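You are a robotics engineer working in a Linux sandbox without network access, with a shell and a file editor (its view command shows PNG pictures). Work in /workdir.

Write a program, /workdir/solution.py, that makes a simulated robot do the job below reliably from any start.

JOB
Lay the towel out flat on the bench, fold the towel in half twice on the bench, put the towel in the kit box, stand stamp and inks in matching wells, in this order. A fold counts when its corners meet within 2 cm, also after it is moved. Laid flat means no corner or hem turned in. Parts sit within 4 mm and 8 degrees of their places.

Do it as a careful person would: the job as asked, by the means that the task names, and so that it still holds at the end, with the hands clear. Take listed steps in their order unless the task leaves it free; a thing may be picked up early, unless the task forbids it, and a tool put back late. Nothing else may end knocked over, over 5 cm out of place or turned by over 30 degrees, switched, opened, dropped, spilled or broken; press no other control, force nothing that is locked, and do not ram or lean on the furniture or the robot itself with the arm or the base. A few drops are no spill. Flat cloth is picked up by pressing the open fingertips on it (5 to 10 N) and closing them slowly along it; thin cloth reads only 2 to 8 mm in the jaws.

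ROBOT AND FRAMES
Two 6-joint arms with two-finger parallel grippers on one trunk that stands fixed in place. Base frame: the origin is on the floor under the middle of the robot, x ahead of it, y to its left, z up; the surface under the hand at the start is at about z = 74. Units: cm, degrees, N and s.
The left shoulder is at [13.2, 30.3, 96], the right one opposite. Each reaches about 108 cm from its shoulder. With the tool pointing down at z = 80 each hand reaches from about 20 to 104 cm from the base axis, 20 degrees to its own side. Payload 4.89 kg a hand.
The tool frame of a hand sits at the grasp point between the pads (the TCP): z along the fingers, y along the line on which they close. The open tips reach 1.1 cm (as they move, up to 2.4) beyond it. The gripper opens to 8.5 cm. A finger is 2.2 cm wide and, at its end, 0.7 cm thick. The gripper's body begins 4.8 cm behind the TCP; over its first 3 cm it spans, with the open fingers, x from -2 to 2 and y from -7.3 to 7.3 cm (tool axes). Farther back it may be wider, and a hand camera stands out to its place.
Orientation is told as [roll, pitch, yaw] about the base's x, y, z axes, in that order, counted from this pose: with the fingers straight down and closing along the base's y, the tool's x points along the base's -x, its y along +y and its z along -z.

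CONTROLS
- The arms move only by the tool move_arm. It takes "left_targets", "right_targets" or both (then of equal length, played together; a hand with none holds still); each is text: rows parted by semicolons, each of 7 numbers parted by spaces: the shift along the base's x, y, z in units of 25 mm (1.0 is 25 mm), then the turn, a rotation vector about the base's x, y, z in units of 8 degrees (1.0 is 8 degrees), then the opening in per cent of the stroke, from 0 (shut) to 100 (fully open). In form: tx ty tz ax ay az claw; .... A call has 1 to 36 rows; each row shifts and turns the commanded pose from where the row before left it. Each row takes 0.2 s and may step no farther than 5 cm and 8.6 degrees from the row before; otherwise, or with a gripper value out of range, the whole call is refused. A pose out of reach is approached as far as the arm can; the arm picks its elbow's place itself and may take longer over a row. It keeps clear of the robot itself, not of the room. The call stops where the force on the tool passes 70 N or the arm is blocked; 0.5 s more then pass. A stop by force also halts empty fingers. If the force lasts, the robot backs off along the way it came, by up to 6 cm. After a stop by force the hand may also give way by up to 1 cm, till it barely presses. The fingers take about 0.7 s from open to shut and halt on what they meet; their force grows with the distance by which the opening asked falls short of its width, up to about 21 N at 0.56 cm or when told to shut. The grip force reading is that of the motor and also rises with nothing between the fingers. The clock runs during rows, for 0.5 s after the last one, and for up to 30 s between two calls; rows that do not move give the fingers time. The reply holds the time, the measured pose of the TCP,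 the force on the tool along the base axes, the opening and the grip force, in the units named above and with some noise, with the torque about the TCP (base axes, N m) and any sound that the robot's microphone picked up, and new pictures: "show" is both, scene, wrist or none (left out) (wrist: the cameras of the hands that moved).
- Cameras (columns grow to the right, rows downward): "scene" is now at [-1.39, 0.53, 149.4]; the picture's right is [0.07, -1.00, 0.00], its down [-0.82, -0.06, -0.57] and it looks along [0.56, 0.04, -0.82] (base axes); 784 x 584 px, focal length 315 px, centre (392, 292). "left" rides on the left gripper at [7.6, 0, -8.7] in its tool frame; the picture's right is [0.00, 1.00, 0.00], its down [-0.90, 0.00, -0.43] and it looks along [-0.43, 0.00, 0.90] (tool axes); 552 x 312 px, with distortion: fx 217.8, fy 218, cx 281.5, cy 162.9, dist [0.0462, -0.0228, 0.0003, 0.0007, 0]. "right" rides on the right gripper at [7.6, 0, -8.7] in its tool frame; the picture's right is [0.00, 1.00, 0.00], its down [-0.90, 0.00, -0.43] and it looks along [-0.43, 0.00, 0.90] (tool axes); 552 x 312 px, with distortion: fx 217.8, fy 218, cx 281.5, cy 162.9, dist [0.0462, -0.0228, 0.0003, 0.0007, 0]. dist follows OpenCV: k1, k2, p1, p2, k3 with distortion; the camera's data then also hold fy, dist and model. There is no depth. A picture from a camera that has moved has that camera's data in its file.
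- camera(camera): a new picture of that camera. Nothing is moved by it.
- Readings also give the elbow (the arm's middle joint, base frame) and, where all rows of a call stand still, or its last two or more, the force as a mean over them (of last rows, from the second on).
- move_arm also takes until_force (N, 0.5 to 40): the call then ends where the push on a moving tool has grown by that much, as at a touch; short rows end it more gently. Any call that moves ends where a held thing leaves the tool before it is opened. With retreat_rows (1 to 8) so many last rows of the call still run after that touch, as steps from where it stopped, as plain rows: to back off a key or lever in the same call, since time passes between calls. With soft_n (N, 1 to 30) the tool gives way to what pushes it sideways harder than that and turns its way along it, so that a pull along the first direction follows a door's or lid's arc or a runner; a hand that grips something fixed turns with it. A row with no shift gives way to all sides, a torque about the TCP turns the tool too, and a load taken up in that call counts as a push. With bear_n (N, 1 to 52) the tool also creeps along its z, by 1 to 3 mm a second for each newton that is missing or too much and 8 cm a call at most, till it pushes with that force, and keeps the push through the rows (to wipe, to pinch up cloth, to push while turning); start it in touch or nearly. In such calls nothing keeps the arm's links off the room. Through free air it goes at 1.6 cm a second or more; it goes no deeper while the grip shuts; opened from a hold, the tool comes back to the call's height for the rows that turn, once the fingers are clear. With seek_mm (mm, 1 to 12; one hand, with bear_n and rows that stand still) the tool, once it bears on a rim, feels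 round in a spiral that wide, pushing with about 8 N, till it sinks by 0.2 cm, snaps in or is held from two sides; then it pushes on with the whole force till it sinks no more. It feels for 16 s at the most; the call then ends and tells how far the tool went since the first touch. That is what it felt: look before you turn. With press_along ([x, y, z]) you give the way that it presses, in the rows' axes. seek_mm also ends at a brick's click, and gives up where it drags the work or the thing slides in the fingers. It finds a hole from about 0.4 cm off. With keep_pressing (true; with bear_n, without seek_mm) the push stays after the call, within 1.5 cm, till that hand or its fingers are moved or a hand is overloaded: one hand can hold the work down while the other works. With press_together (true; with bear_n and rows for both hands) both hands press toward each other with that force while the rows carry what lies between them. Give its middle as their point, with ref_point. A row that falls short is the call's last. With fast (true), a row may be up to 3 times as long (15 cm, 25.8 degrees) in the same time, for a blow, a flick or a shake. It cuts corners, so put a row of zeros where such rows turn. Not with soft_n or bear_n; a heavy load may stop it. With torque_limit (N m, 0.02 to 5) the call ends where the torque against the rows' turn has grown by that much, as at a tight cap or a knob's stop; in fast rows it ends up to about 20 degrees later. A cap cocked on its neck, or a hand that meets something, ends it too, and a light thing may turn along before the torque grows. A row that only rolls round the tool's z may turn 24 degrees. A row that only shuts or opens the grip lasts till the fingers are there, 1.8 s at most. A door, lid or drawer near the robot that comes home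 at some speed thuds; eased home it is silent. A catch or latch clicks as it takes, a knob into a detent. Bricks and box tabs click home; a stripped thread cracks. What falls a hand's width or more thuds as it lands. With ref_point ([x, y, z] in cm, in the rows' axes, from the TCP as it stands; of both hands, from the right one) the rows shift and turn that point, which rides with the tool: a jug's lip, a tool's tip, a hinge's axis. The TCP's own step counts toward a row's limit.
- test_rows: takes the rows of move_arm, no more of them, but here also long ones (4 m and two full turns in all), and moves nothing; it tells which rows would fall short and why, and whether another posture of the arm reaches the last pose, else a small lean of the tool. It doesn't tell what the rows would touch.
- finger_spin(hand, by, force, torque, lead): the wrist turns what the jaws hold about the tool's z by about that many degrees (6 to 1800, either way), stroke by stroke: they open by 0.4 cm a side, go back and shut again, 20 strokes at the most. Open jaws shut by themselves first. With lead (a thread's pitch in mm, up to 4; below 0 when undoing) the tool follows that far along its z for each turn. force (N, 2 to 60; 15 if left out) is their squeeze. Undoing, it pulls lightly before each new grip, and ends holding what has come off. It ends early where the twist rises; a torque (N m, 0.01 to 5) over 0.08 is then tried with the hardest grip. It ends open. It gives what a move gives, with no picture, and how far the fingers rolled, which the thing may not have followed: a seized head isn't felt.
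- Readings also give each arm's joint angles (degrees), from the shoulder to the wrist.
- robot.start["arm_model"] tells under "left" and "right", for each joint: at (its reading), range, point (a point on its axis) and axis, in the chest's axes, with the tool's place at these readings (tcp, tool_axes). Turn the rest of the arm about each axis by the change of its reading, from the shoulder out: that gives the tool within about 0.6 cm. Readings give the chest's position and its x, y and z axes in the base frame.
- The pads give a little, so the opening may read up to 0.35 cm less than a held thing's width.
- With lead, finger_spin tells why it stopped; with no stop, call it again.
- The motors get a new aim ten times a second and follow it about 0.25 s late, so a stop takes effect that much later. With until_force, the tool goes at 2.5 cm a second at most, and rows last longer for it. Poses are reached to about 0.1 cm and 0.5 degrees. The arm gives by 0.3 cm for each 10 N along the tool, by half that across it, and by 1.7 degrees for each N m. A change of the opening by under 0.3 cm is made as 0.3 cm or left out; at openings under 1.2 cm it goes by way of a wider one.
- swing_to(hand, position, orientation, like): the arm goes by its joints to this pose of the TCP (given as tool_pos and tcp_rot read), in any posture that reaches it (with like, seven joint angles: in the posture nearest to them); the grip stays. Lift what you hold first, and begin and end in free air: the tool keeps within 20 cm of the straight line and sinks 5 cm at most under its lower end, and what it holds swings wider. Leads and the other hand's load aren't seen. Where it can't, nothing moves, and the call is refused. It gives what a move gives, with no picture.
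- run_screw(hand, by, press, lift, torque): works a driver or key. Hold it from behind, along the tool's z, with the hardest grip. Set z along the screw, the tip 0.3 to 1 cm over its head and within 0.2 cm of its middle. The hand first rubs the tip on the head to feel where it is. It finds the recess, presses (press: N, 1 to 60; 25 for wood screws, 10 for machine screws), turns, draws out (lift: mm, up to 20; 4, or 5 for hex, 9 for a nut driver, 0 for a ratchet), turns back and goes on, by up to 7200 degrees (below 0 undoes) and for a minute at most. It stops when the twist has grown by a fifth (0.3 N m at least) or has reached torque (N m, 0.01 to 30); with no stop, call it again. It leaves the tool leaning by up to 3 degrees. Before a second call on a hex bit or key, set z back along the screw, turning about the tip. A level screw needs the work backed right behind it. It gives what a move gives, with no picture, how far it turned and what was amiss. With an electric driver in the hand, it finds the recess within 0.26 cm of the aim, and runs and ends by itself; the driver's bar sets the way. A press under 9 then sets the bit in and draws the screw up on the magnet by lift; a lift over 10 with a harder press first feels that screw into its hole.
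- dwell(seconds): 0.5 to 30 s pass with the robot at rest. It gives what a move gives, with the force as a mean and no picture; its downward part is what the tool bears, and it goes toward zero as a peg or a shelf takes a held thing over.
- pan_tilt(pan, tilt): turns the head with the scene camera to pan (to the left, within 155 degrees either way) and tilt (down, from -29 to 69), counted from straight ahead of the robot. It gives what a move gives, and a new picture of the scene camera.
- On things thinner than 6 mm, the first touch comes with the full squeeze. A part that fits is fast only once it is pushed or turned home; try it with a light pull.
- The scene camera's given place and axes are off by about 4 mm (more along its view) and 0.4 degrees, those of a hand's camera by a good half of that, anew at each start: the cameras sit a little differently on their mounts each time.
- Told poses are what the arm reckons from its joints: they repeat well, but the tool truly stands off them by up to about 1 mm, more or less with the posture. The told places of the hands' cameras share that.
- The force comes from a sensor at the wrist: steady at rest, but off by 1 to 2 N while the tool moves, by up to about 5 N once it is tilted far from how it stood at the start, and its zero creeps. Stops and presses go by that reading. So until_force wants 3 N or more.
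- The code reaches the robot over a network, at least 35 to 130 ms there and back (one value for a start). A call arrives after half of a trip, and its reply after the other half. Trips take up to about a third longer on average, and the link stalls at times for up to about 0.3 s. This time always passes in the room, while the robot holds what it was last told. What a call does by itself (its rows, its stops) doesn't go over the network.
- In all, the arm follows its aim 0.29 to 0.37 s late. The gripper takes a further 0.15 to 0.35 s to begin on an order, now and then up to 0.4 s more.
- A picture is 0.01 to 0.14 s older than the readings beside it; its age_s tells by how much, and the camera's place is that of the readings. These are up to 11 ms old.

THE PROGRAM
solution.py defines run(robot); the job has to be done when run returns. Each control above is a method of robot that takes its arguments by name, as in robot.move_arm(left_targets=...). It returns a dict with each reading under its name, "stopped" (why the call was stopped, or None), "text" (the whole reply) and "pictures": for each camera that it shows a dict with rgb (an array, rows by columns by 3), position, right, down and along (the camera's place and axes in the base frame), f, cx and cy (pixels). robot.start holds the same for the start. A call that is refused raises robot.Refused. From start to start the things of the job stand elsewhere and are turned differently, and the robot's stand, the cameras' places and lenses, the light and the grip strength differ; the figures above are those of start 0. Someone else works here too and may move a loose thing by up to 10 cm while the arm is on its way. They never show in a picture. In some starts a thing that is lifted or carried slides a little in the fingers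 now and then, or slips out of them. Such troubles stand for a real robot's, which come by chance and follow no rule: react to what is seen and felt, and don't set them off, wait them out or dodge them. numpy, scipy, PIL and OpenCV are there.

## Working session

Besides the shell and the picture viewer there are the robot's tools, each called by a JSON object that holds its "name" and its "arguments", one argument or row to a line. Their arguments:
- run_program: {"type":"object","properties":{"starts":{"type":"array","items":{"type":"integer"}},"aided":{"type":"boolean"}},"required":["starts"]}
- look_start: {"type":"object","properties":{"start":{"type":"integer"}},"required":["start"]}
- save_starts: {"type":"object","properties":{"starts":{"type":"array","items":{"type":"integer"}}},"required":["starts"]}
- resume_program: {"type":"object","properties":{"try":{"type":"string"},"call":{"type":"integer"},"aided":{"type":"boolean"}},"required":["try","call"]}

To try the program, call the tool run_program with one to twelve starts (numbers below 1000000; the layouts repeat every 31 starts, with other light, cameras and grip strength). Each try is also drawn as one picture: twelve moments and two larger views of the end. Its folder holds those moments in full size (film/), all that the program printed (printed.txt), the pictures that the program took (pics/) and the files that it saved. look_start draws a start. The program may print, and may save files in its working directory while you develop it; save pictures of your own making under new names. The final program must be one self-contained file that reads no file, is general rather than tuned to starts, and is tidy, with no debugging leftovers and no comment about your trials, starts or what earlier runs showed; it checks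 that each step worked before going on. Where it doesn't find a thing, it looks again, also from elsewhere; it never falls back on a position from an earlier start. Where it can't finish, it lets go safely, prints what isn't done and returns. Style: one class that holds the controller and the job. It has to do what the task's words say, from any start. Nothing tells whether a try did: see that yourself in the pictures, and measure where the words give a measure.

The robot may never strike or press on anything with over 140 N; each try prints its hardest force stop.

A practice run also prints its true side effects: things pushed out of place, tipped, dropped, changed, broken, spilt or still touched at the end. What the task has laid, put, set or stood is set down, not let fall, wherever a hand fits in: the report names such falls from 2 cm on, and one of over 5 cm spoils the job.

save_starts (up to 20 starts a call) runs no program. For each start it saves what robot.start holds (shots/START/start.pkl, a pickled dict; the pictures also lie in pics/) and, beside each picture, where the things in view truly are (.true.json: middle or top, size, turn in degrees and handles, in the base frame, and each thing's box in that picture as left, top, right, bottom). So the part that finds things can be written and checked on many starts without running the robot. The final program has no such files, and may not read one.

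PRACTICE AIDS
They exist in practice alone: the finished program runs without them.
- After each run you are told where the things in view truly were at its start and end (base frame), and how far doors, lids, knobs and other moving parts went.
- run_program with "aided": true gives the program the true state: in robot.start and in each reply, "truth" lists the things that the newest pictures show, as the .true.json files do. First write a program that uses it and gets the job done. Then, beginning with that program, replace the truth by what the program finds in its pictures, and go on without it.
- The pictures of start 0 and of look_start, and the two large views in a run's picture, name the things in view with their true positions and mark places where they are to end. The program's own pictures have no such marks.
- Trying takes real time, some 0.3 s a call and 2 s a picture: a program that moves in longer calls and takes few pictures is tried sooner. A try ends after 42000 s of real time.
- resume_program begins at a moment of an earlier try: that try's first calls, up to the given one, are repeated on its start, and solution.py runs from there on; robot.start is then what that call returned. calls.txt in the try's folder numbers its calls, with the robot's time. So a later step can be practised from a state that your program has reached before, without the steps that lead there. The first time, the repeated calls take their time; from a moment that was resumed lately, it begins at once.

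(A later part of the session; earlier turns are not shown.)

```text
        """A picture with its corrected camera, and a mask of the pixels that aren't robot."""
        axes = np.array([raw["right"], raw["down"], raw["along"]], float)
        picture = SimpleNamespace(
            rgb=self.balanced(raw["rgb"], self.wood_seen[camera]), axes=axes,
            position=np.asarray(raw["position"]) + self.mount_error[camera] @ axes,
            focal=np.array([raw["f"], raw.get("fy", raw["f"])]),
            centre=np.array([raw["cx"], raw["cy"]]) - 0.5, dist=raw.get("dist", np.zeros(5)))
        picture.clear = np.ones(picture.rgb.shape[:2], np.uint8)
        ball = self.unit([point for point in np.ndindex(3, 3, 3) if point != (1, 1, 1)]
                         - np.ones(3))
        for hand in HANDS:
            if hand == camera:
                solids = self.own_fingers(hand)
            else:
                solids = [sphere[:3] + 1.25 * sphere[3] * ball
                          for sphere in self.body(hand, self.pose(hand), self.width(hand))]
            for solid in solids:
                pixels = self.project(picture, solid)
                pixels = pixels[np.isfinite(pixels).all(axis=1)].astype(np.int32)
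                if len(pixels) > 2:
                    cv2.fillConvexPoly(picture.clear, cv2.convexHull(pixels), 0)
        return picture

    def balanced(self, rgb, earlier):
        """The picture with its colour cast taken out, so that wood always looks alike.

        `earlier` collects how the wood looked to this camera, to tell it from the walls.
        """
        rgb = np.array(rgb, np.float32)
        red, green, blue = np.moveaxis(rgb, -1, 0)
        unclipped = green * np.minimum((green + 4) / (blue + 4), 1.2)
        red += np.clip((red - 240) / 12, 0, 1) * np.maximum(unclipped - red, 0)
        some = rgb[::3, ::3].reshape(-1, 3)
        warmth = self.warmth(some)
        least = max(self.warmth(np.median(earlier, axis=0)) - 0.13, 0.16) if earlier else 0.16
        wood = some[(warmth > least) & (warmth < 0.62) & (some[:, 1] > 70)]
        if len(wood) > 600:
            earlier.append(160 * np.median(wood / wood[:, 1:2], axis=0))
        return rgb * np.float32(160 * WOOD / earlier[-1]) if earlier else rgb

    def own_fingers(self, hand):
        """Corner points of convex solids that cover a hand's fingers, for its own camera."""
        pose, half = self.pose(hand), self.width(hand) / 2
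        short = self.shortening(2 * half)
        pad = [(half - 0.25, short - 0.25), (half + 1.2, short - 0.25),
               (half - 0.25, short + 4), (half + 2.0, short + 4)]
        link = [(half - 0.8, short + 3.5), (3.0 + 1.28 * half, short + 4.5 - 0.3 * half), (half + 4.2, 9), (-0.1, 9)]
        return [pose[:3] + self.turn_of(pose).apply([(x, sign * y, z) for y, z in outline
                                                     for x in (-depth, depth)])
                for sign in (-1, 1) for outline, depth in ((pad, 1.3), (link, 2.1))]

    @staticmethod
    def project(picture, points):
        """Pixels of base-frame points; NaN for those far outside the view."""
        local = (np.asarray(points, float) - picture.position) @ picture.axes.T
        depth = np.where(local[..., 2] > 0.5, local[..., 2], np.nan)
        x, y = local[..., 0] / depth, local[..., 1] / depth
        k1, k2, p1, p2, k3 = picture.dist
        r = np.minimum(x * x + y * y, 2.6)
        gain = 1 + r * (k1 + r * (k2 + r * k3))
        bent = np.stack([x * gain + 2 * p1 * x * y + p2 * (r + 2 * x * x),
                         y * gain + 2 * p2 * x * y + p1 * (r + 2 * y * y)], axis=-1)
        return picture.centre + picture.focal * np.clip(bent, -30, 30)

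    def sample(self, picture, points):
        """The colours that a picture shows at a 2-D array of points, and which it really sees."""
        pixels = np.nan_to_num(self.project(picture, points), nan=-9.0).astype(np.float32)
        rgb = cv2.remap(picture.rgb, pixels, None, cv2.INTER_LINEAR, borderMode=cv2.BORDER_REPLICATE)
        return rgb, cv2.remap(picture.clear, pixels, None, cv2.INTER_NEAREST) > 0

    @staticmethod
    def grid(bounds, cell, z):
        """A level raster of points: rows run along x and columns along y."""
        x, y = np.mgrid[bounds[0]:bounds[1]:cell, bounds[2]:bounds[3]:cell]
        return SimpleNamespace(origin=np.array([bounds[0], bounds[2]]), cell=cell,
                               points=np.dstack([x, y, np.full_like(x, z)]))

    def grid_around(self, point, half, cell, z):
        return self.grid((point[0] - half, point[0] + half, point[1] - half, point[1] + half),
                         cell, z)

    @staticmethod
    def read(grid, layer, points):
        """Values of a raster at base-frame points."""
        index = (np.asarray(points)[..., :2] - grid.origin) / grid.cell
        values = ndimage.map_coordinates(layer, index.reshape(-1, 2).T, order=1, mode="nearest")
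        return values.reshape(index.shape[:-1])

    @staticmethod
    def warmth(rgb):
        """Red over blue, in logs: high on wood, near zero on the towel, below it on stripes."""
        return np.log((rgb[..., 0] + 4.0) / (rgb[..., 2] + 4.0))

    @staticmethod
    def ink_strength(rgb, ink):
        """How strongly each pixel shows an ink's colour; above zero counts as that colour."""
        red, green, blue = np.moveaxis(np.log(rgb + 12.0), -1, 0)
        return {"red": np.minimum(red - green - 0.36, 1.5 * (red - green) - (red - blue) - 0.05),
                "yellow": np.minimum(2 * green - blue - red - 0.18, red - green + 0.12),
                "green": np.minimum(green - red - 0.09, 3 * (green - blue) - 0.15),
                "blue": np.minimum(blue - red - 0.25, 3 * (blue - green) - 0.3)}[ink]

    @staticmethod
    def disc(radius):
        return cv2.getStructuringElement(cv2.MORPH_ELLIPSE, (2 * radius + 1, 2 * radius + 1))

    def tidied(self, mask, opened, closed=0):
        mask = cv2.morphologyEx(mask.astype(np.uint8), cv2.MORPH_CLOSE, self.disc(closed))
        return cv2.morphologyEx(mask, cv2.MORPH_OPEN, self.disc(opened)) > 0

    @staticmethod
    def largest(mask, weight=None):
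        labels, count = ndimage.label(mask)
        if not count:
            return np.zeros(mask.shape, bool)
        sizes = ndimage.sum(mask if weight is None else weight, labels, range(1, count + 1))
        return labels == 1 + np.argmax(sizes)

    def fingertip_pixels(self, picture):
        """Middle column, spacing and top row of the wide-open fingertips; None if unclear."""
        found = []
        for sign in (-1, 1):
            column, row = (picture.centre + [76 * sign, 38]).astype(int)
            patch = picture.rgb[row - 25:row + 40, column - 30:column + 30]
            shade = cv2.GaussianBlur(1.6 * patch[..., 0] - patch[..., 2], (0, 0), 0.7)
            shade = cv2.resize(shade, None, fx=4, fy=4, interpolation=cv2.INTER_CUBIC)
            dark = self.largest(self.tidied(shade < np.percentile(shade, [10, 70]).mean(), 4))
            x, y, wide, _ = cv2.boundingRect(dark.astype(np.uint8))
            found.append((column - 30.5 + (x + wide * (sign < 0)) / 4, row - 25.5 + y / 4, y))
        (u0, v0, top0), (u1, v1, top1) = found
        if abs(v0 - v1) > 1.6 or abs(u1 - u0 - 151) > 12 or min(top0, top1) < 8:
            return None
        return (u0 + u1) / 2, u1 - u0, (v0 + v1) / 2

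    def calibrate(self, hand, pictures):
        """Find how a hand's camera sits on its mount from where it sees its own fingertips."""
        seen = [tips for tips in map(self.fingertip_pixels, pictures) if tips]
        if not seen:
            return
        column, spacing, row = np.median(seen, axis=0)
        focal, centre = pictures[0].focal, pictures[0].centre
        depth = STROKE * focal[0] / spacing
        self.mount_error[hand] = np.array([(centre[0] - column) / focal[0] * depth,
                                           1.76 - (row - centre[1]) / focal[1] * (depth - 0.6),
                                           12.25 - depth])

    def viewpoint(self, hand, target, distance, yaws):
        """The most upright pose whose camera has the target in view, clear of the fingers."""
        outward = self.unit(target[:2] - self.arms[hand].base[:2])
        for lean in range(0, 75, 3):
            for yaw in yaws:
                pose = self.at(target, 0.0, yaw, lean * outward)
                sight, mount = self.turn_of(pose).apply([[0.15, 0, -0.99], CAMERA_MOUNT])
                pose[:3] = np.append(target[:2], BENCH_Z) - distance * sight - mount
                pose[2] = max(pose[2], BENCH_Z + 9)
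                if self.comfortable(hand, pose):
                    return pose
        return pose

    # ------------------------------------------------------------------ the bench

    def survey(self):
        self.bench = self.map_room()
        self.towel_near = self.bench.towel
        self.find_kit(self.bench.kit)
        self.box_home = self.box.centre
        self.mark_obstacles()
        self.site = self.choose_site()

    def map_room(self):
        """Map the bench with all cameras, from more places until it shows the towel and the kit."""
        pictures = {camera: [self.picture(camera)] for camera in (*HANDS, "scene")}
        for ahead, spread, pan in ((60.0, 0.0, 25.0), (66.0, 12.0, -25.0), (52.0, -8.0, 50.0)):
            places = {hand: (ahead, self.robot.start[hand + "_tool_pos"][1] + 6) for hand in HANDS}
            places["left"] += np.array([0, spread])
            self.travel({hand: self.at(places[hand], BENCH_Z + 42, -70 * SIDE[hand])
                         for hand in HANDS}, opening=STROKE)
            reply = self.call("pan_tilt", pan=pan, tilt=48.0)
            pictures["scene"].append(self.prepared("scene", reply["pictures"]["scene"]))
            for hand in HANDS:
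                pictures[hand].append(self.picture(hand))
                self.calibrate(hand, pictures[hand])
            bench = self.map_bench(sum(pictures.values(), []))
            if bench.towel is not None and bench.kit is not None:
                return bench
        raise RuntimeError("the towel or the kit is nowhere to be seen")

    def map_bench(self, pictures):
        """Join pictures into a top view: the bench top, the towel, the kit and other things."""
        grid = self.grid(ROOM, 0.5, BENCH_Z)
        seen, cold, vivid, inked = (np.zeros(grid.points.shape[:2]) for _ in range(4))
        for picture in pictures:
            rgb, valid = self.sample(picture, grid.points)
            rgb = cv2.GaussianBlur(rgb, (0, 0), 0.7)
            warmth = self.warmth(rgb)
            seen += valid
            cold += valid & (warmth < WOOD_WARMTH - 0.18)
            vivid += valid & (warmth > WOOD_WARMTH + 0.35)
            inked += valid & (np.maximum(self.ink_strength(rgb, "red"),
                                         self.ink_strength(rgb, "green")) > 0)
        wooden = self.largest(self.tidied((seen > 0) & (cold <= 0.25 * seen), 7))
        edges = self.edges_of(grid, wooden)
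        edges[2] = self.brink_in(pictures, *edges[2])
        inside = self.within(grid, edges)
        heap = self.largest(self.tidied((inside > 1.5) & (cold > 0.6 * seen), 2))
        kit = (inked > 0) & (inside > 1.5)
        return SimpleNamespace(
            grid=grid, edges=edges, inside=inside, back=edges[0][0], depth=edges[0][1],
            clutter=self.tidied((vivid > 0.5 * seen) & (inside > 1.5), 2),
            towel=grid.points[heap][:, :2].mean(axis=0) if heap.sum() > 250 else None,
            kit=np.median(grid.points[kit][:, :2], axis=0) if kit.sum() > 40 else None)

    def edges_of(self, grid, wooden):
        """Outward way and distance of each edge of the wooden top, the far one first."""
        if not wooden.any():
            raise RuntimeError("the bench is nowhere to be seen")
        points = grid.points[..., :2]
        rim = points[wooden & ~ndimage.binary_erosion(wooden)]
        rim = rim[(rim[:, 0] < ROOM[1] - 2) & (rim[:, 1] > ROOM[2] + 2)]

        def crowding(angle):
            counts = [np.bincount((rim @ self.toward(angle + turn) + 300).astype(int))
                      for turn in (0, 90)]
            return sum((count ** 2).sum() for count in counts)

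        angle, edges = max(np.arange(-45, 45, 0.5), key=crowding), []
        for turn in (0, 90, 180, 270):
            way = self.toward(angle + turn)
            counts, bins = np.histogram(points[wooden] @ way, np.arange(-200.25, 200, 0.5))
            counts = ndimage.uniform_filter1d(counts.astype(float), 3)
            edge = bins[1:][counts > 0.3 * np.percentile(counts[counts > 1], 75)].max()
            edges.append((way, edge + 1.2 * min(way[0], 0)))
        return edges

    def brink_in(self, pictures, out, rough):
        """The bench's near edge, placed anew by the views that don't show its wooden front."""
        distances = rough + np.arange(-8, 4, 0.25)
        points = np.multiply.outer(distances, [out]) + np.outer(np.arange(-50, 51), self.leftward(out))
        steps = np.zeros(len(distances))
        for picture in pictures:
            if picture.position[0] > TRUNK_FRONT:
                rgb, valid = self.sample(picture, np.insert(points, 2, BENCH_Z, axis=2))
                steps += np.gradient(rgb @ [1, 0, -1], axis=0)[:, valid.all(axis=0)].sum(axis=1)
        edge = distances[ndimage.gaussian_filter1d(steps, 1.5).argmin()]
        return out, edge - 0.8 if steps.any() else rough

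    @staticmethod
    def within(grid, edges):
        """How far each cell of the map is from the nearest edge of the bench, or from the robot."""
        return np.min([grid.points[..., 0] - ROOM[0] - 5,
                       *(edge - grid.points[..., :2] @ way for way, edge in edges)], axis=0)

    def round_things(self, picture, grid, ink, radius, hollow):
        """Middles of an ink's rings (hollow) or caps that a picture shows on a level plane."""
        rgb, valid = self.sample(picture, grid.points)
        strength = cv2.GaussianBlur(self.ink_strength(rgb, ink), (0, 0), 0.08 / grid.cell)
        mask = ((strength > 0) & valid).astype(np.float32)
        reach = int((radius + 0.7) / grid.cell)
        distance = grid.cell * np.hypot(*np.mgrid[-reach:reach + 1, -reach:reach + 1])
        filled = (distance < radius - 0.1) & (distance > (radius - 0.55) * hollow - 0.01)
        around = (distance > radius + 0.25) & (distance < radius + 0.7)
        core = distance < 1.3
        kernel = filled / filled.sum() - 0.6 * around / around.sum() - hollow * core / core.sum()
        match = cv2.filter2D(mask, -1, kernel.astype(np.float32), borderType=cv2.BORDER_CONSTANT)
        match = cv2.GaussianBlur(match, (0, 0), 0.1 / grid.cell)
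        best = np.unravel_index(match.argmax(), match.shape)
        return grid.points[best][:2] if match[best] > (0.45 if hollow else 0.62) else None

    def box_in(self, picture, near):
        """The kit box, placed by its rings or the pots in them; None unless three show."""
        low, high = (self.grid_around(near, 28, 0.1, z) for z in (WELL_Z, TRAY_Z + POT_HEIGHT - 0.4))
        rings = {rank: self.round_things(picture, high, ink, CAP_RADIUS, False) if ink in self.done
                 else self.round_things(picture, low, ink, RING_RADIUS, True)
                 for rank, ink in enumerate(INKS)}
        rings = {rank: ring for rank, ring in rings.items() if ring is not None}
        if len(rings) < 3:
            return None
        slope, first = np.polyfit(list(rings), list(rings.values()), 1)
        if (abs(np.linalg.norm(slope) - WELL_PITCH) > 0.3
                or any(self.gap(first + rank * slope, ring) > 0.4 for rank, ring in rings.items())):
            return None
        along = -self.unit(slope)
        across = self.leftward(along)
        middle = first + 1.5 * slope
        wells = {ink: middle + (1.5 - rank) * WELL_PITCH * along for rank, ink in enumerate(INKS)}
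        wells["stamp"] = wells["red"] + STAMP_PITCH * along
        centre = wells["yellow"] + 0.2 * along + 10.9 * across
        return SimpleNamespace(along=along, across=across, wells=wells, centre=centre,
                               bay=centre + 3.3 * across)

    def views_over(self, near):
        """Pictures of the bench round a point, by the right hand from one place after another."""
        for aside, distance, yaw in (((0, 0), 40, 90), ((0, -10), 50, 90), ((-6, 4), 46, 45),
                                     ((6, 10), 54, 90)):
            self.travel({"right": self.viewpoint("right", near + aside, distance, [yaw])})
            yield self.picture("right")

    def find_kit(self, near):
        """Place the box and the pots; the stamp is first looked for amid the pots."""
        for picture in self.views_over(near):
            self.box = self.box or self.box_in(picture, near)
            grid = self.grid_around(near, 32, 0.1, TRAY_Z + POT_HEIGHT)
            for ink in INKS:
                cap = self.round_things(picture, grid, ink, CAP_RADIUS, False)
                if cap is not None:
                    self.parts.setdefault(ink, cap)
            if self.box and len(self.parts) == len(INKS):
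                self.parts["stamp"] = np.median(list(self.parts.values()), axis=0)
                return
        raise RuntimeError("the kit box or a pot was not found")

    def find_box(self):
        near = self.box.wells["yellow"]
        for picture in self.views_over(near):
            box = self.box_in(picture, near)
            if box:
                self.box = box
                return
        raise RuntimeError("the kit box was not found")

    def depth_in_box(self, points):
        axes = np.column_stack([self.box.along, self.box.across])
        return BOX_HALF - np.abs((points[..., :2] - self.box.centre) @ axes).max(axis=-1)

    def depth_in_bay(self, points):
        axes = np.column_stack([self.box.along, self.box.across])
        return (BAY_HALVES - np.abs((points[..., :2] - self.box.bay) @ axes)).min(axis=-1)

    def mark_obstacles(self):
        """Add to the map how far each cell is from the box, the tray and other things."""
        points = self.bench.grid.points[..., :2]
        taken = self.bench.clutter | (self.depth_in_box(points) > 0)
        pots = np.array(list(self.parts.values()))
        axes = np.linalg.svd(pots - pots.mean(axis=0))[2].T
        taken |= ((points @ axes > (pots @ axes).min(axis=0) - [2.8, 3.5])
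                  & (points @ axes < (pots @ axes).max(axis=0) + [2.8, 3.5])).all(axis=2)
        self.bench.clear = self.bench.grid.cell * (ndimage.distance_transform_edt(~taken)
                                                   - ndimage.distance_transform_edt(taken))

    def clearance(self, points):
        return self.read(self.bench.grid, self.bench.clear, points)

    def on_bench(self, points):
        return self.read(self.bench.grid, self.bench.inside, points)

    def elbow_room(self, points):
        """How far a point on the bench is from other things, or from slipping off its edge."""
        return np.minimum(self.clearance(points), self.on_bench(points) + 1.2)

    def footing(self, points):
        """The least room round these points, if they are all on the bench or all in the bay."""
        return max(self.elbow_room(points).min(), self.depth_in_bay(points).min())

    def choose_site(self):
        """The free part of the bench where both hands get at the spread towel best."""
        centres = self.bench.grid.points[::2, ::2, :2].reshape(-1, 2)
        centres = centres[np.minimum(self.clearance(centres), self.on_bench(centres)) > 16]
        if not len(centres):
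            raise RuntimeError("there is no room to spread the towel")
        best = None
        for angle in range(-45, 46, 5):
            ahead, left = self.toward(angle), self.toward(angle + 90)
            outline = centres[:, None] + PATCH * [TOWEL_LONG, TOWEL_SHORT] @ [left, ahead]
            margins = [self.clearance(outline).min(axis=1) - 1.5,
                       self.on_bench(outline).min(axis=1) - 3.5,
                       self.bench.depth - (outline @ self.bench.back).max(axis=1) - 7.0]
            for hand in HANDS:
                side = centres + SIDE[hand] * (TOWEL_LONG / 2 - 1) * left
                near, far = (side + way * (TOWEL_SHORT / 2 - 1) * ahead for way in (-1, 1))
                x, y = (near - self.arms[hand].base[:2]).T
                margins += [self.clearance(near) - 4.0, 31 + 29 * SIDE[hand] * np.arctan2(y, x)]
                margins += [0.6 * (103.0 - np.linalg.norm(corner - self.arms[hand].base[:2], axis=1))
                            for corner in (near, far)]
            score = -np.exp(-0.6 * np.array(margins)).sum(axis=0) - 1e-4 * abs(angle)
            if best is None or score.max() > best.score:
                best = SimpleNamespace(score=score.max(), centre=centres[score.argmax()],
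                                       ahead=ahead, left=left, angle=float(angle))
        return best

    def on_site(self, ahead, left):
        return self.site.centre + ahead * self.site.ahead + left * self.site.left


import builtins, pickle, time, sys, traceback
np.set_printoptions(precision=1, suppress=True, linewidth=200)
def log(*a):
    with open('log.txt','a') as f: builtins.print(*a,file=f)
def r1(v): return np.round(np.asarray(v,float),1).tolist()
class Dev(KitJob):
    def __init__(self, robot):
        super().__init__(robot); self.n=0; self.truth={}; self.t0=time.time(); self.note(robot.start,'start')
    def note(self,r,control):
        for t in r.get('truth') or []: self.truth[t['name']+('_top' if 'top' in t else '')]=t
        with open('states.pkl','ab') as f: pickle.dump((self.n,control,{k:v for k,v in self.state.items() if k not in('pictures','truth')},dict(self.truth),dict(self.mount_error)),f)
    limit=1000
    def call(self, control, **kw):
        if self.state['time']-self.robot.start['time']>self.limit: raise TimeoutError('late')
        names=[f.name for f in traceback.extract_stack()[:-1] if f.name not in('call','send','move','go','run','<module>','<dictcomp>','<listcomp>','picture','wrapper') and hasattr(self,f.name)]
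        try: r=super().call(control,**kw)
        except RuntimeError as e:
            log('REFUSED',control,'/'.join(names),str(e)[:200]); raise
        self.n+=1; self.note(r,control); s=self.state
        hands=[h for h in HANDS if h+'_targets' in kw]
        log(f"{self.n} t{s['time']:.0f} r{time.time()-self.t0:.0f}",'/'.join(names[-3:]),kw.get('camera',''),*[f"{h[0]}{r1(self.pose(h))} F{r1(s[h+'_force'])} w{s[h+'_grip_width']}".replace(', ',',') for h in hands],(r.get('stopped') or '')[:90] if hands else '')
        if 'seek_mm' in kw: log('   ',[l for l in r['text'].split('\n') if 'touch' in l or 'felt' in l or 'drag' in l])
        if getattr(self,'watch',None) and hands: t=self.truth[self.watch]; log('      ',t['centre'],t['yaw'],t['tilt'],self.truth['kit box']['centre'],self.truth['kit box']['yaw'],np.round(self.pose('right'),2).tolist(),s['right_torque'])
        return r
    def tw(self,tag=''):
        t=self.truth.get('towel')
        if t: log('   TOWEL',tag,str(t['own_corners']).replace(', ',','),t['lies_open'],t['top_z'])
    def keep(self,name,obj):
        pickle.dump(obj,open(name+'.pkl','wb'))
def guarded(f):
    def run(robot):
        j=Dev(robot)
        try: f(j)
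        except Exception: log(traceback.format_exc()); print('EXC',traceback.format_exc().split(chr(10))[-2][-90:])
    return run
def traced(name):
    f=getattr(KitJob,name)
    def wrapper(self,*a,**k):
        self.keep('ctx%03d'%self.n,{x:v for x,v in vars(self).items() if x in('bench','box','box_home','parts','site','towel_near','mount_error','done','laid','wood_seen')}) if name in('find_towel',) else None
        n0=self.n
        try: r=f(self,*a,**k)
        except RuntimeError as e: log('>>',name,'FAILED at',self.n,str(e)[:90]); raise
        if name in('find_towel','scan'):
            b=self.box_round(r); t=self.truth.get('towel',{})
            if b and t and r.area>1400:
                K=np.array(t['own_corners']); W=self.unit(np.roll(b.corners,-1,0)-b.corners); o=[]
                for i,c in enumerate(b.corners):
                    k=K[np.linalg.norm(K[:,:2]-c,axis=1).argmin()]; o.append(r1([(k[:2]-c)@W[i],-(k[:2]-c)@W[i-1],k[2]-74.1,b.missing[i]]))
                log('>> CORN',name,self.n,str(o).replace(' ',''))
            log('>> SEEN',self.n,'area',round(r.area/16.27),'true',t.get('lies_open'),*([b.sides,b.missing,round(b.stray,1)] if b else []),'Z',*([np.array(t['own_corners'])[:,2]-74.1,np.linalg.norm(np.diff(np.array(t['own_corners']+t['own_corners'][:1])[:,:2],axis=0),axis=1)] if t else []))
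            self.draw(r,f'v{self.n:03d}')
        elif name=='pinch':
            K=np.array(self.truth['towel']['own_corners']) if 'towel' in self.truth else np.zeros((1,3)); out=[]
            for h,g in a[0].items():
                d=K-self.pose(h)[:3]; i=np.linalg.norm(d,axis=1).argmin()
                out+=[h[0],'w',self.width(h),'c%d'%i,np.array([d[i,:2]@g.out,d[i,:2]@self.leftward(g.out),d[i,2]]),'lean',round(np.hypot(*g.pose[4:6])),'sl',round(getattr(g,'slant',0)),'sw',round(self.wrap(self.heading(g.out)-self.heading(getattr(g,'tip',g).out)))]
            log('>> pinch',self.n,*out)
        elif name in('release','put_down'): self.tw()
        if name=='iron_at': log('>> SCOOP',n0,self.n,*[f"{h[0]} {r1(f.flaw.point)} {round(self.heading(f.out))} {f.flaw.size:.1f}".replace(', ',',') for h,f in a[0].items()],'passes',None)
        if name=='spread': log('>> spread',self.n,'side',a[0]['left'].tip.hem.side,'way',a[0]['left'].tip.hem.way)
        if name=='tauten': log('>> span',round(r,1))
        if name in('trail','put_down','slide','shake_out'): log('>>',name,'done',self.n)
        return r
    setattr(Dev,name,wrapper)
for name in('find_towel','pinch','release','spread','draw_out','shake_out','trail','put_down','slide','iron_at','scan','tauten'): traced(name)
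def _sil(self,pictures,*a):
    self.last=pictures; return KitJob.silhouette(self,pictures,*a)
def _draw(self,shape,name):
    g=self.grid_around(shape.centre,36,0.2,74.25); W=0; I=0
    for p in self.last:
        rgb,v=self.sample(p,g.points); ray=g.points-p.position; w=(v*(ray[...,2]**2/(ray**2).sum(2))**16)[...,None]; W=W+w; I=I+w*rgb
    im=np.clip(I/(W+1e-30),0,255).astype(np.uint8)[::-1,::-1,::-1].copy()
    px=lambda p:tuple(int(round(v)) for v in (len(im)-1-(np.asarray(p)[:2]-g.origin)/g.cell)[::-1])
    for p,c in zip(shape.outline[::4],shape.cut[::4]): cv2.circle(im,px(p),0,(0,0,255) if c else (0,255,0))
    for t in self.tips_of(shape):
        if t.angle<140: cv2.putText(im,str(round(t.angle)),px(t.point+3*t.out+[-1,2]),0,.35,(0,0,160))
    for i,c in enumerate(self.truth.get('towel',{}).get('own_corners',[])): cv2.circle(im,px(c),3,(255,0,255))
    cv2.putText(im,name,(3,12),0,.45,(0,0,0)); cv2.imwrite(name+'.png',im)
Dev.silhouette=_sil; Dev.draw=_draw
def resumed(f):
    """for resume_program: finds the earlier try by its start state and restores the job's memory"""
    def run(robot):
        import zlib,base64
        saved=pickle.loads(zlib.decompress(base64.b64decode(SAVED)))
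        key=min(saved,key=lambda k:abs(saved[k][0]['time']-robot.start['time'])*0.05+np.linalg.norm(np.subtract(saved[k][0]['left_tool_pos'],robot.start['left_tool_pos']))+np.linalg.norm(np.subtract(saved[k][0]['right_tool_pos'],robot.start['right_tool_pos'])))
        st,ctx=saved[key]
        robot.start.setdefault('arm_model',st['arm_model'])
        for k,v in st.items(): robot.start.setdefault(k,v)
        j=Dev(robot); vars(j).update(ctx); j.key=key; j.box_home=ctx.get('box_home',j.box.centre); log('>> resumed',key)
        j.bench.grid=j.grid(ROOM,0.5,BENCH_Z); j.bench.inside=np.minimum(np.float32(j.bench.inside),j.bench.grid.points[...,0]-20); j.bench.clear=np.float32(j.bench.clear)
        for h in HANDS:
            if j.width(h)<1: j.opening[h]=0.0
        try: f(j)
        except Exception: log(traceback.format_exc()); print('EXC',traceback.format_exc().split(chr(10))[-2][-90:])
    return run
def gaps(j,tag):
    if 'towel' not in j.truth: return
    K=np.array(j.truth['towel']['own_corners']); d=lambda a,b:round(float(np.linalg.norm(K[a]-K[b])),1)
    A=np.array([[*j.site.ahead,0],[*j.site.left,0],[0,0,1]]); low=K[:,2].argmin()
    log('>> GAP',tag,j.n,'03/12',d(0,3),d(1,2),*(['01/23',d(0,1),d(2,3),'02/13',d(0,2),d(1,3),str(r1((K-[*K[low,:2],74.1])@A.T)).replace(' ','')] if d(0,1)<25 else [r1(A@(K[0]-K[3])),r1(A@(K[1]-K[2]))]),'top',round(j.truth['towel']['top_z']-74,1))
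```

```bash
cd /workdir && cat > tmp/e2.py <<'EOF'
import sys; sys.path.insert(0,'dev')
from ed import *
H,S,T,M,F='00_head.py','40_towel_see.py','50_towel_hold.py','55_smooth.py','60_fold.py'
sub(M,'''        if not self.well_placed(shape) and self.slide(shape):
            shape = self.find_towel()
''','')
sub(T,'''                    shape, flat = self.smooth_out(shape, tolerance)
''','''                    if (folded or not self.well_placed(shape)) and self.slide(shape):
                        shape = self.find_towel()
                    shape, flat = self.smooth_out(shape, tolerance)
''')
sub(T,'min(tolerance + 0.05, 1.3)','min(tolerance + 0.04, 1.25)')
sub(F,'def neatened(self, heading, hem):','def neatened(self, plan):')
sub(F,'''        box, way, out = self.box_round(shape), self.toward(heading), hem * self.toward(heading + 90)
''','''        box, way = self.box_round(shape), self.toward(plan.berth.heading)
        out = plan.sense * plan.crease.hem * self.leftward(way)
''')
sub(F,'self.neatened(plan.berth.heading, plan.sense)','self.neatened(plan)')
sub(F,'self.neatened(plan.berth.heading, plan.sense * crease.hem)','self.neatened(plan)')
sub('dev/harness.py','f.flaw.size','f.flaw.depth')
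EOF
python3 tmp/e2.py && cat > dev/b.py <<'EOF'

TOWEL_TIME=4000; Dev.limit=1250
@guarded
def run(j): j.work()
around('survey',None,lambda j,*a:log('>> @site',j.site.centre,j.site.angle))
def _flat(j,*a):
    log('>> FLAT',j.n,'%d'%j.state['time']); j.call('pan_tilt',pan=j.heading(j.site.centre+j.box.centre),tilt=48.)
around('fold_lengthwise',_flat)
around('box_towel',None,lambda j,*a:log('>> BOXED',j.n,round(j.state['time'])))
def _lay(j,*a): j.phase=''
around('lay_flat',_lay)
def print(*a): log('>> ERR',*a)
def _skew(j,s,*a):
    b=j.box_round(s); k=C_(j)
    log('>> SKEW',j.n,'seen %+.1f %+.1f'%(j.gap(*b.corners[[0,2]])-58.49,j.gap(*b.corners[[1,3]])-58.49),'true %+.1f %+.1f'%(j.gap(k[0],k[2])-58.49,j.gap(k[1],k[3])-58.49),'top %.1f'%(j.truth['towel']['top_z']-74),'miss',F_(b.missing))
around('scan',None,_skew)
def _try(j,ok,p,grasp):
    c=p.crease; G=p.holds[0]; h=max(G,key=lambda h:G[h].offset*c.hem)
    if c.layers>1: log('>> TRY',j.n,j.phase,c.inset,h[0],'lean',G[h].lean,'hem %.2f>%.2f'%(j.w0[h],j.width(h)),'closed %.2f>%.2f'%(j.w0[OTHER[h]],j.width(OTHER[h])),'F %.0f'%j.f0[h],'t%d'%j.state['time'])
around('pick_up',None,_try)
def _sw(j,*a): j.w0={h:j.width(h) for h in HANDS}; j.f0={h:j.state[h+'_force'][2] for h in HANDS}
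around('pinch_crease',None,_sw); around('pinch_ridge',None,_sw)
def _st(j,*a): j.phase='f1'; j.plan=j.plan1
around('stretch',_st)
def _p1(j,p):
    if p.crease.layers==1: j.plan1=p
around('fly',_p1)
EOF
cat > dev/prof.py <<'EOF'
import sys,glob,re,collections
T=collections.Counter(); N=collections.Counter(); R=collections.Counter()
for f in sorted(glob.glob('runs/%s_start*/log.txt'%sys.argv[1])):
    t=r=0
    for l in open(f):
        m=re.match(r'(\d+) t(\d+) r(\d+) (\S+) (\w*)',l)
        if m:
            k='/'.join(m[4].split('/')[-2:])+(' pic' if m[5] in('left','right','scene') else ''); T[k]+=int(m[2])-t; R[k]+=int(m[3])-r; N[k]+=1; t,r=int(m[2]),int(m[3])
    print(t,r,end='; ')
S=sum(R.values()); print()
for k,v in R.most_common(32): print(k,N[k],'%.1f %.1f %.1f%%'%(T[k]/N[k],v/N[k],100*v/S))
EOF
python3 dev/prof.py 157; cat dev/x.py; cat tmp/fake.py
```

```text
1002 2005; 1000 2064; 1006 2145; 1001 2250; 1006 2258; 1003 2233; 1001 2631; 448 836; 1004 2001; 1000 1814; 1002 2293; 1010 2255; 
spread/carry 136 4.4 17.6 9.7%
touch_down/settle 414 2.4 5.2 8.8%
pinch/stroke 133 3.5 14.3 7.7%
trail/carry 65 6.8 24.1 6.3%
pinch_ridge/stroke 30 10.1 42.5 5.1%
spread/tauten 79 4.2 15.5 5.0%
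iron_at/stroke 128 3.4 9.2 4.7%
pinch/lift 132 1.6 6.6 3.5%
fling/play 66 3.1 11.4 3.0%
fling/carry 68 2.8 10.5 2.9%
touch_down/travel 263 3.0 2.7 2.9%
look_at/travel 328 3.2 2.1 2.8%
fly/carry 21 6.0 27.8 2.4%
release/set_jaws 118 1.5 4.7 2.2%
draw_down/carry 19 5.6 28.2 2.2%
stow_towel/fold_lengthwise pic 11 0.0 42.6 1.9%
close_up/travel 138 4.0 3.4 1.9%
iron_at/lift 128 2.1 3.3 1.7%
scan/travel 186 3.4 2.1 1.6%
dab/play 69 2.1 5.4 1.5%
fold_across/take_strip pic 21 0.0 16.9 1.4%
pick_up/play 24 2.9 13.0 1.3%
shove/play 31 3.1 9.6 1.2%
pinch_ridge/settle 60 2.4 4.9 1.2%
travel/make_way 103 6.3 2.7 1.1%
release_corners/release 65 2.4 4.3 1.1%
put_down/heap 12 6.0 22.8 1.1%
shake_off/set_jaws 146 1.9 1.7 1.0%
shake_off/lift 146 1.5 1.4 0.8%
find_towel/look_at pic 328 0.0 0.6 0.8%
release_ridge/set_jaws 32 1.3 5.8 0.8%
smooth_out/scan pic 324 0.0 0.5 0.7%
AGAIN=400
@guarded
def run(j):
    j.survey(); log('>> @site',j.site.centre,j.site.angle)
    try:
        while j.state['time']<AGAIN:
            j.phase=''; shape=j.lay_flat(); log('>> FLAT',j.n,'%d'%j.state['time'])
            try: folds(j,shape)
            except RuntimeError as e:
                log('>> ERR',j.n,str(e)[:100]); j.phase=''; j.put_down()
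    except Late: log('>> ERR late')
    for name in('stamp',*INKS):
        n=j.n
        try: j.seat(name); j.done.append(name); r='ok'
        except RuntimeError as e: r=str(e)[:80]
        t=[v for k,v in j.truth.items() if name in k][0]; b=j.truth['kit box']; d=np.subtract(t['centre'],b['centre'])[:2]; u=j.toward(b['yaw']+90)
        log('>> PART',name,n,j.n,'%d'%j.state['time'],r,'off %.2f %.2f'%(d@u-dict(stamp=11,red=5.2,yellow=-.2,green=-5.5,blue=-10.9)[name],d@j.leftward(u)+10.87),t['centre'][2],t['tilt'],round(j.wrap(t['yaw']-b['yaw'],90)))
class Late(Exception): pass
def _limited(self,*a):
    if self.state['time']>(800 if self.phase else 620): raise Late()
around('find_towel',_limited)
Dev.limit=1100
# smoke test of the motion code with a kinematic stand-in for the robot
import sys; sys.path.insert(0,'dev')
from off import *
def shp(j,c,u,L,W):
    v=j.leftward(u); K=[c+a*L/2*u+b*W/2*v for a,b in((1,1),(-1,1),(-1,-1),(1,-1))]
    o=j.evened(np.vstack([np.linspace(K[i],K[(i+1)%4],200)[:-1] for i in range(4)])); g=j.grid_around(c,40,1,74)
    return SimpleNamespace(outline=o,centre=c,area=L*W,cut=np.zeros(len(o),bool),pictures=[],grid=g,weave=np.ones((80,80),complex))
def fake(s):
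    j=job(s); j.T=0; j.slack=2; j.low=99; j.W=0.19; j.least={2:.2,4:.25}; j.bites2=(3.4,); j.bites4=(4.,)
    def call(control,**k):
        n=0; R={h:np.array([r.split() for r in k[h+'_targets'].split(';')],float) for h in HANDS if h+'_targets' in k}
        for h,r in R.items():
            assert len(r)<=36 and np.linalg.norm(r[:,:3],axis=1).max()<=(6 if 'fast' in k else 2) and np.linalg.norm(r[:,3:6],axis=1).max()<=8.6/8*(3 if 'fast' in k else 1),(len(r),r); n=len(r)
        for i in range(n):
            for h,r in R.items():
                j.state[h+'_tool_pos']=j.state[h+'_tool_pos']+2.5*r[i,:3]*(0.7 if 'until_force' in k else 1)
                j.state[h+'_tcp_rot']=(Rotation.from_rotvec(8*r[i,3:6],degrees=True)*Rotation.from_euler('xyz',j.state[h+'_tcp_rot'],degrees=True)).as_euler('xyz',degrees=True)
                j.state[h+'_grip_width']=max(r[i,6]*.085,.45)
            rb=j.room_between({h:j.pose(h) for h in HANDS})
            if rb<min(j.low-3,0.5): import traceback; print([f.name for f in traceback.extract_stack()][-7:-2],round(rb,1),j.pose("left"),j.pose("right"))
            j.low=min(j.low,rb)
        j.T+=n*.2+.5; j.state['stopped']=None; return {'stopped':None}
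    j.call=call; j.picture=lambda c:None; j.find_box=lambda:None
    j.silhouette=lambda *a:j.shape
    j.towel_near=j.site.centre; j.park(*HANDS)
    return j
if __name__=='__main__':
  import time
  I=lambda v:str(np.round(v).astype(int).tolist()).replace(' ','')
  for s in map(int,sys.argv[1:]):
    j=fake(s); j.shape=shp(j,j.on_site(0,0),j.site.left,47.3,34.4); o=[]
    j.W=.6; j.holding=lambda:[h for h in HANDS if j.opening[h]==0]; pl=j.plan_lift
    def plan(c):
        t=time.time(); p=pl(c)
        for q in [p]:
            H=q.holds; o.append('| '+{OVER_BRINK:'brink',OVER_WALL:'wall',WITH_SWING:'swing'}.get(q.berth.profile,'down')+'%s c%.1f s%d%d %ds '%(I([*q.berth.end,q.berth.heading]),q.cost,q.sense,q.crease.sense,time.time()-t)+I([H[0][h].lean for h in HANDS])+I([H[-1][h].tilt for h in HANDS]))
        return p
    j.plan_lift=plan; t=time.time()
    def find(d=52):
        a=47.3 if d>40 else 23.65
        j.shape=shp(j,j.towel_near+np.random.randn(2)*.6,j.toward(j.hd+90*(a>30)+np.random.randn()*(1 if a>30 else 4)),a,17.2); j.look_at(j.towel_near,d); return j.shape
    fly=j.fly
    def fl(p): j.hd=p.berth.heading; fly(p)
    j.find_towel=find; j.fly=fl
    try:
        c=j.fold_lengthwise(j.shape); st=dict(j.state)
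        for c.sense in (1,):
            j.state=dict(st); j.box_towel(j.fold_across(c))
    except RuntimeError as e: o.append(str(e)[4:40]*('hangs' not in str(e)))
    print(s,I(j.site.centre),round(j.T),round(time.time()-t),round(j.low,1),*o,flush=True)
```

```bash
cd /workdir && dev/build.sh dev/harness.py dev/gaps.py dev/b.py && cat > tmp/t2.py <<'EOF'
import sys; sys.path.insert(0,'tmp')
from fake import *
import time
for s in (6,18,3):
  j=fake(s)
  for where in ('bay','bench'):
    for sgn in (1,-1):
      for hem in (1,-1):
        way=sgn*j.box.along; c=j.box.bay+1.3*way if where=='bay' else j.site.centre; out=hem*j.leftward(way)
        P=[(11.8,-8.6),(11.8,8.6),(-10.3,10.2),(-10.5,8.6),(-11.8,8.6),(-11.8,-8.6)]; K=[c+a*way+b*out for a,b in P]
        sh=shp(j,c,way,23.6,17.2); sh.outline=j.evened(np.vstack([np.linspace(K[i],K[(i+1)%6],200)[:-1] for i in range(6)]))
        seq=[sh,shp(j,c,way,23.6,17.2)]; j.find_towel=lambda d:seq.pop(0); j.park(*HANDS); res=[]
        def sv(t,**k): r=KitJob.shove(j,t,**k); h,=t; res.append((h[0],r,np.round((np.array(t[h])-c)@np.c_[way,out],1).tolist())); return r
        j.shove=sv
        j.neatened(SimpleNamespace(berth=SimpleNamespace(heading=j.heading(way)),sense=1,crease=SimpleNamespace(hem=hem)))
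        print(res[-1] if hem==sgn==1 else res[-1][:2],end=' ')
  print()
j=job(6); R=pickle.load(open('tmp/s1.pkl','rb'))
for r in R[:6]:
    j.site=r['site']; s=SimpleNamespace(**r); print(j.lies_open(s),[round(float(f.size),1) for f in j.flaws_of(s)])
EOF
(OMP_NUM_THREADS=1 python3 tmp/fake.py 6 &  OMP_NUM_THREADS=1 python3 tmp/t2.py; wait) 2>&1 | cut -c1-250
```

```text
('r', True, [[-7.2, 6.8], [-8.8, 5.3]]) ('r', True) ('r', True) ('r', True) ('l', True, [[-7.2, 6.8], [-8.8, 5.3]]) ('l', True) ('l', True) ('l', True) 
('l', True, [[-7.2, 6.8], [-8.8, 5.3]]) ('l', True) ('l', True) ('l', True) ('l', True, [[-7.2, 6.8], [-8.8, 5.3]]) ('r', True) ('r', True) ('l', True) 
('r', True, [[-7.2, 6.8], [-8.8, 5.3]]) ('r', True) ('r', True) ('r', True) ('l', True, [[-7.2, 6.8], [-8.8, 5.3]]) ('l', True) ('l', True) ('l', True) 
True [0.1, 0.1, 0.1, 0.4, 0.1, 0.0, 0.1, 0.1, 0.4, 0.0, 1.4, 0.1, 0.1, 0.0]
True [0.0, 0.5, 0.3, 0.4, 0.1, 0.1, 0.0, 0.2, 0.7, 1.6, 0.2, 0.1, 0.1, 0.0]
True [0.1, 0.1, 0.1, 0.6, 0.0, 0.0, 0.0, 0.1, 0.3, 0.1, 1.4, 0.0, 0.1, 0.0]
True [0.0, 0.1, 0.1, 0.5, 0.0, 0.0, 0.0, 0.0, 0.3, 0.1, 1.3, 0.0, 0.1, 0.1]
True [0.4, 0.0, 0.0, 0.2, -0.0, 0.1, -0.1, 1.4, 0.0, 0.4, 0.2, 0.1, 0.0, 0.1]
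True [0.5, -0.0, 0.1, 0.3, 0.0, 0.1, 0.1, 1.1, 0.0, 0.4, 0.2, 0.0, 0.0, 0.1]
6 [70,24] 152 20 3.2 | brink[64,24,0] c2.2 s10 9s [0,0][30,30] | brink[72,10,0] c1.4 s11 6s [0,7][30,30] | wall[74,-16,0] c0.3 s11 2s [0,0][10,10]
```

```bash
cd /workdir && for r in 155 156 157; do for d in runs/${r}_start*; do echo -n "$(( ${d##*start} % 31 )) "; done; echo; done; df -h /workdir | tail -1
```

```text
1 27 1 27 1 14 15 0 6 7 1 4 
1 27 1 27 1 14 15 0 6 7 1 4 
2 3 5 8 12 14 17 18 19 21 28 29 
/dev/vda        252G   29G   54G  35% /
```

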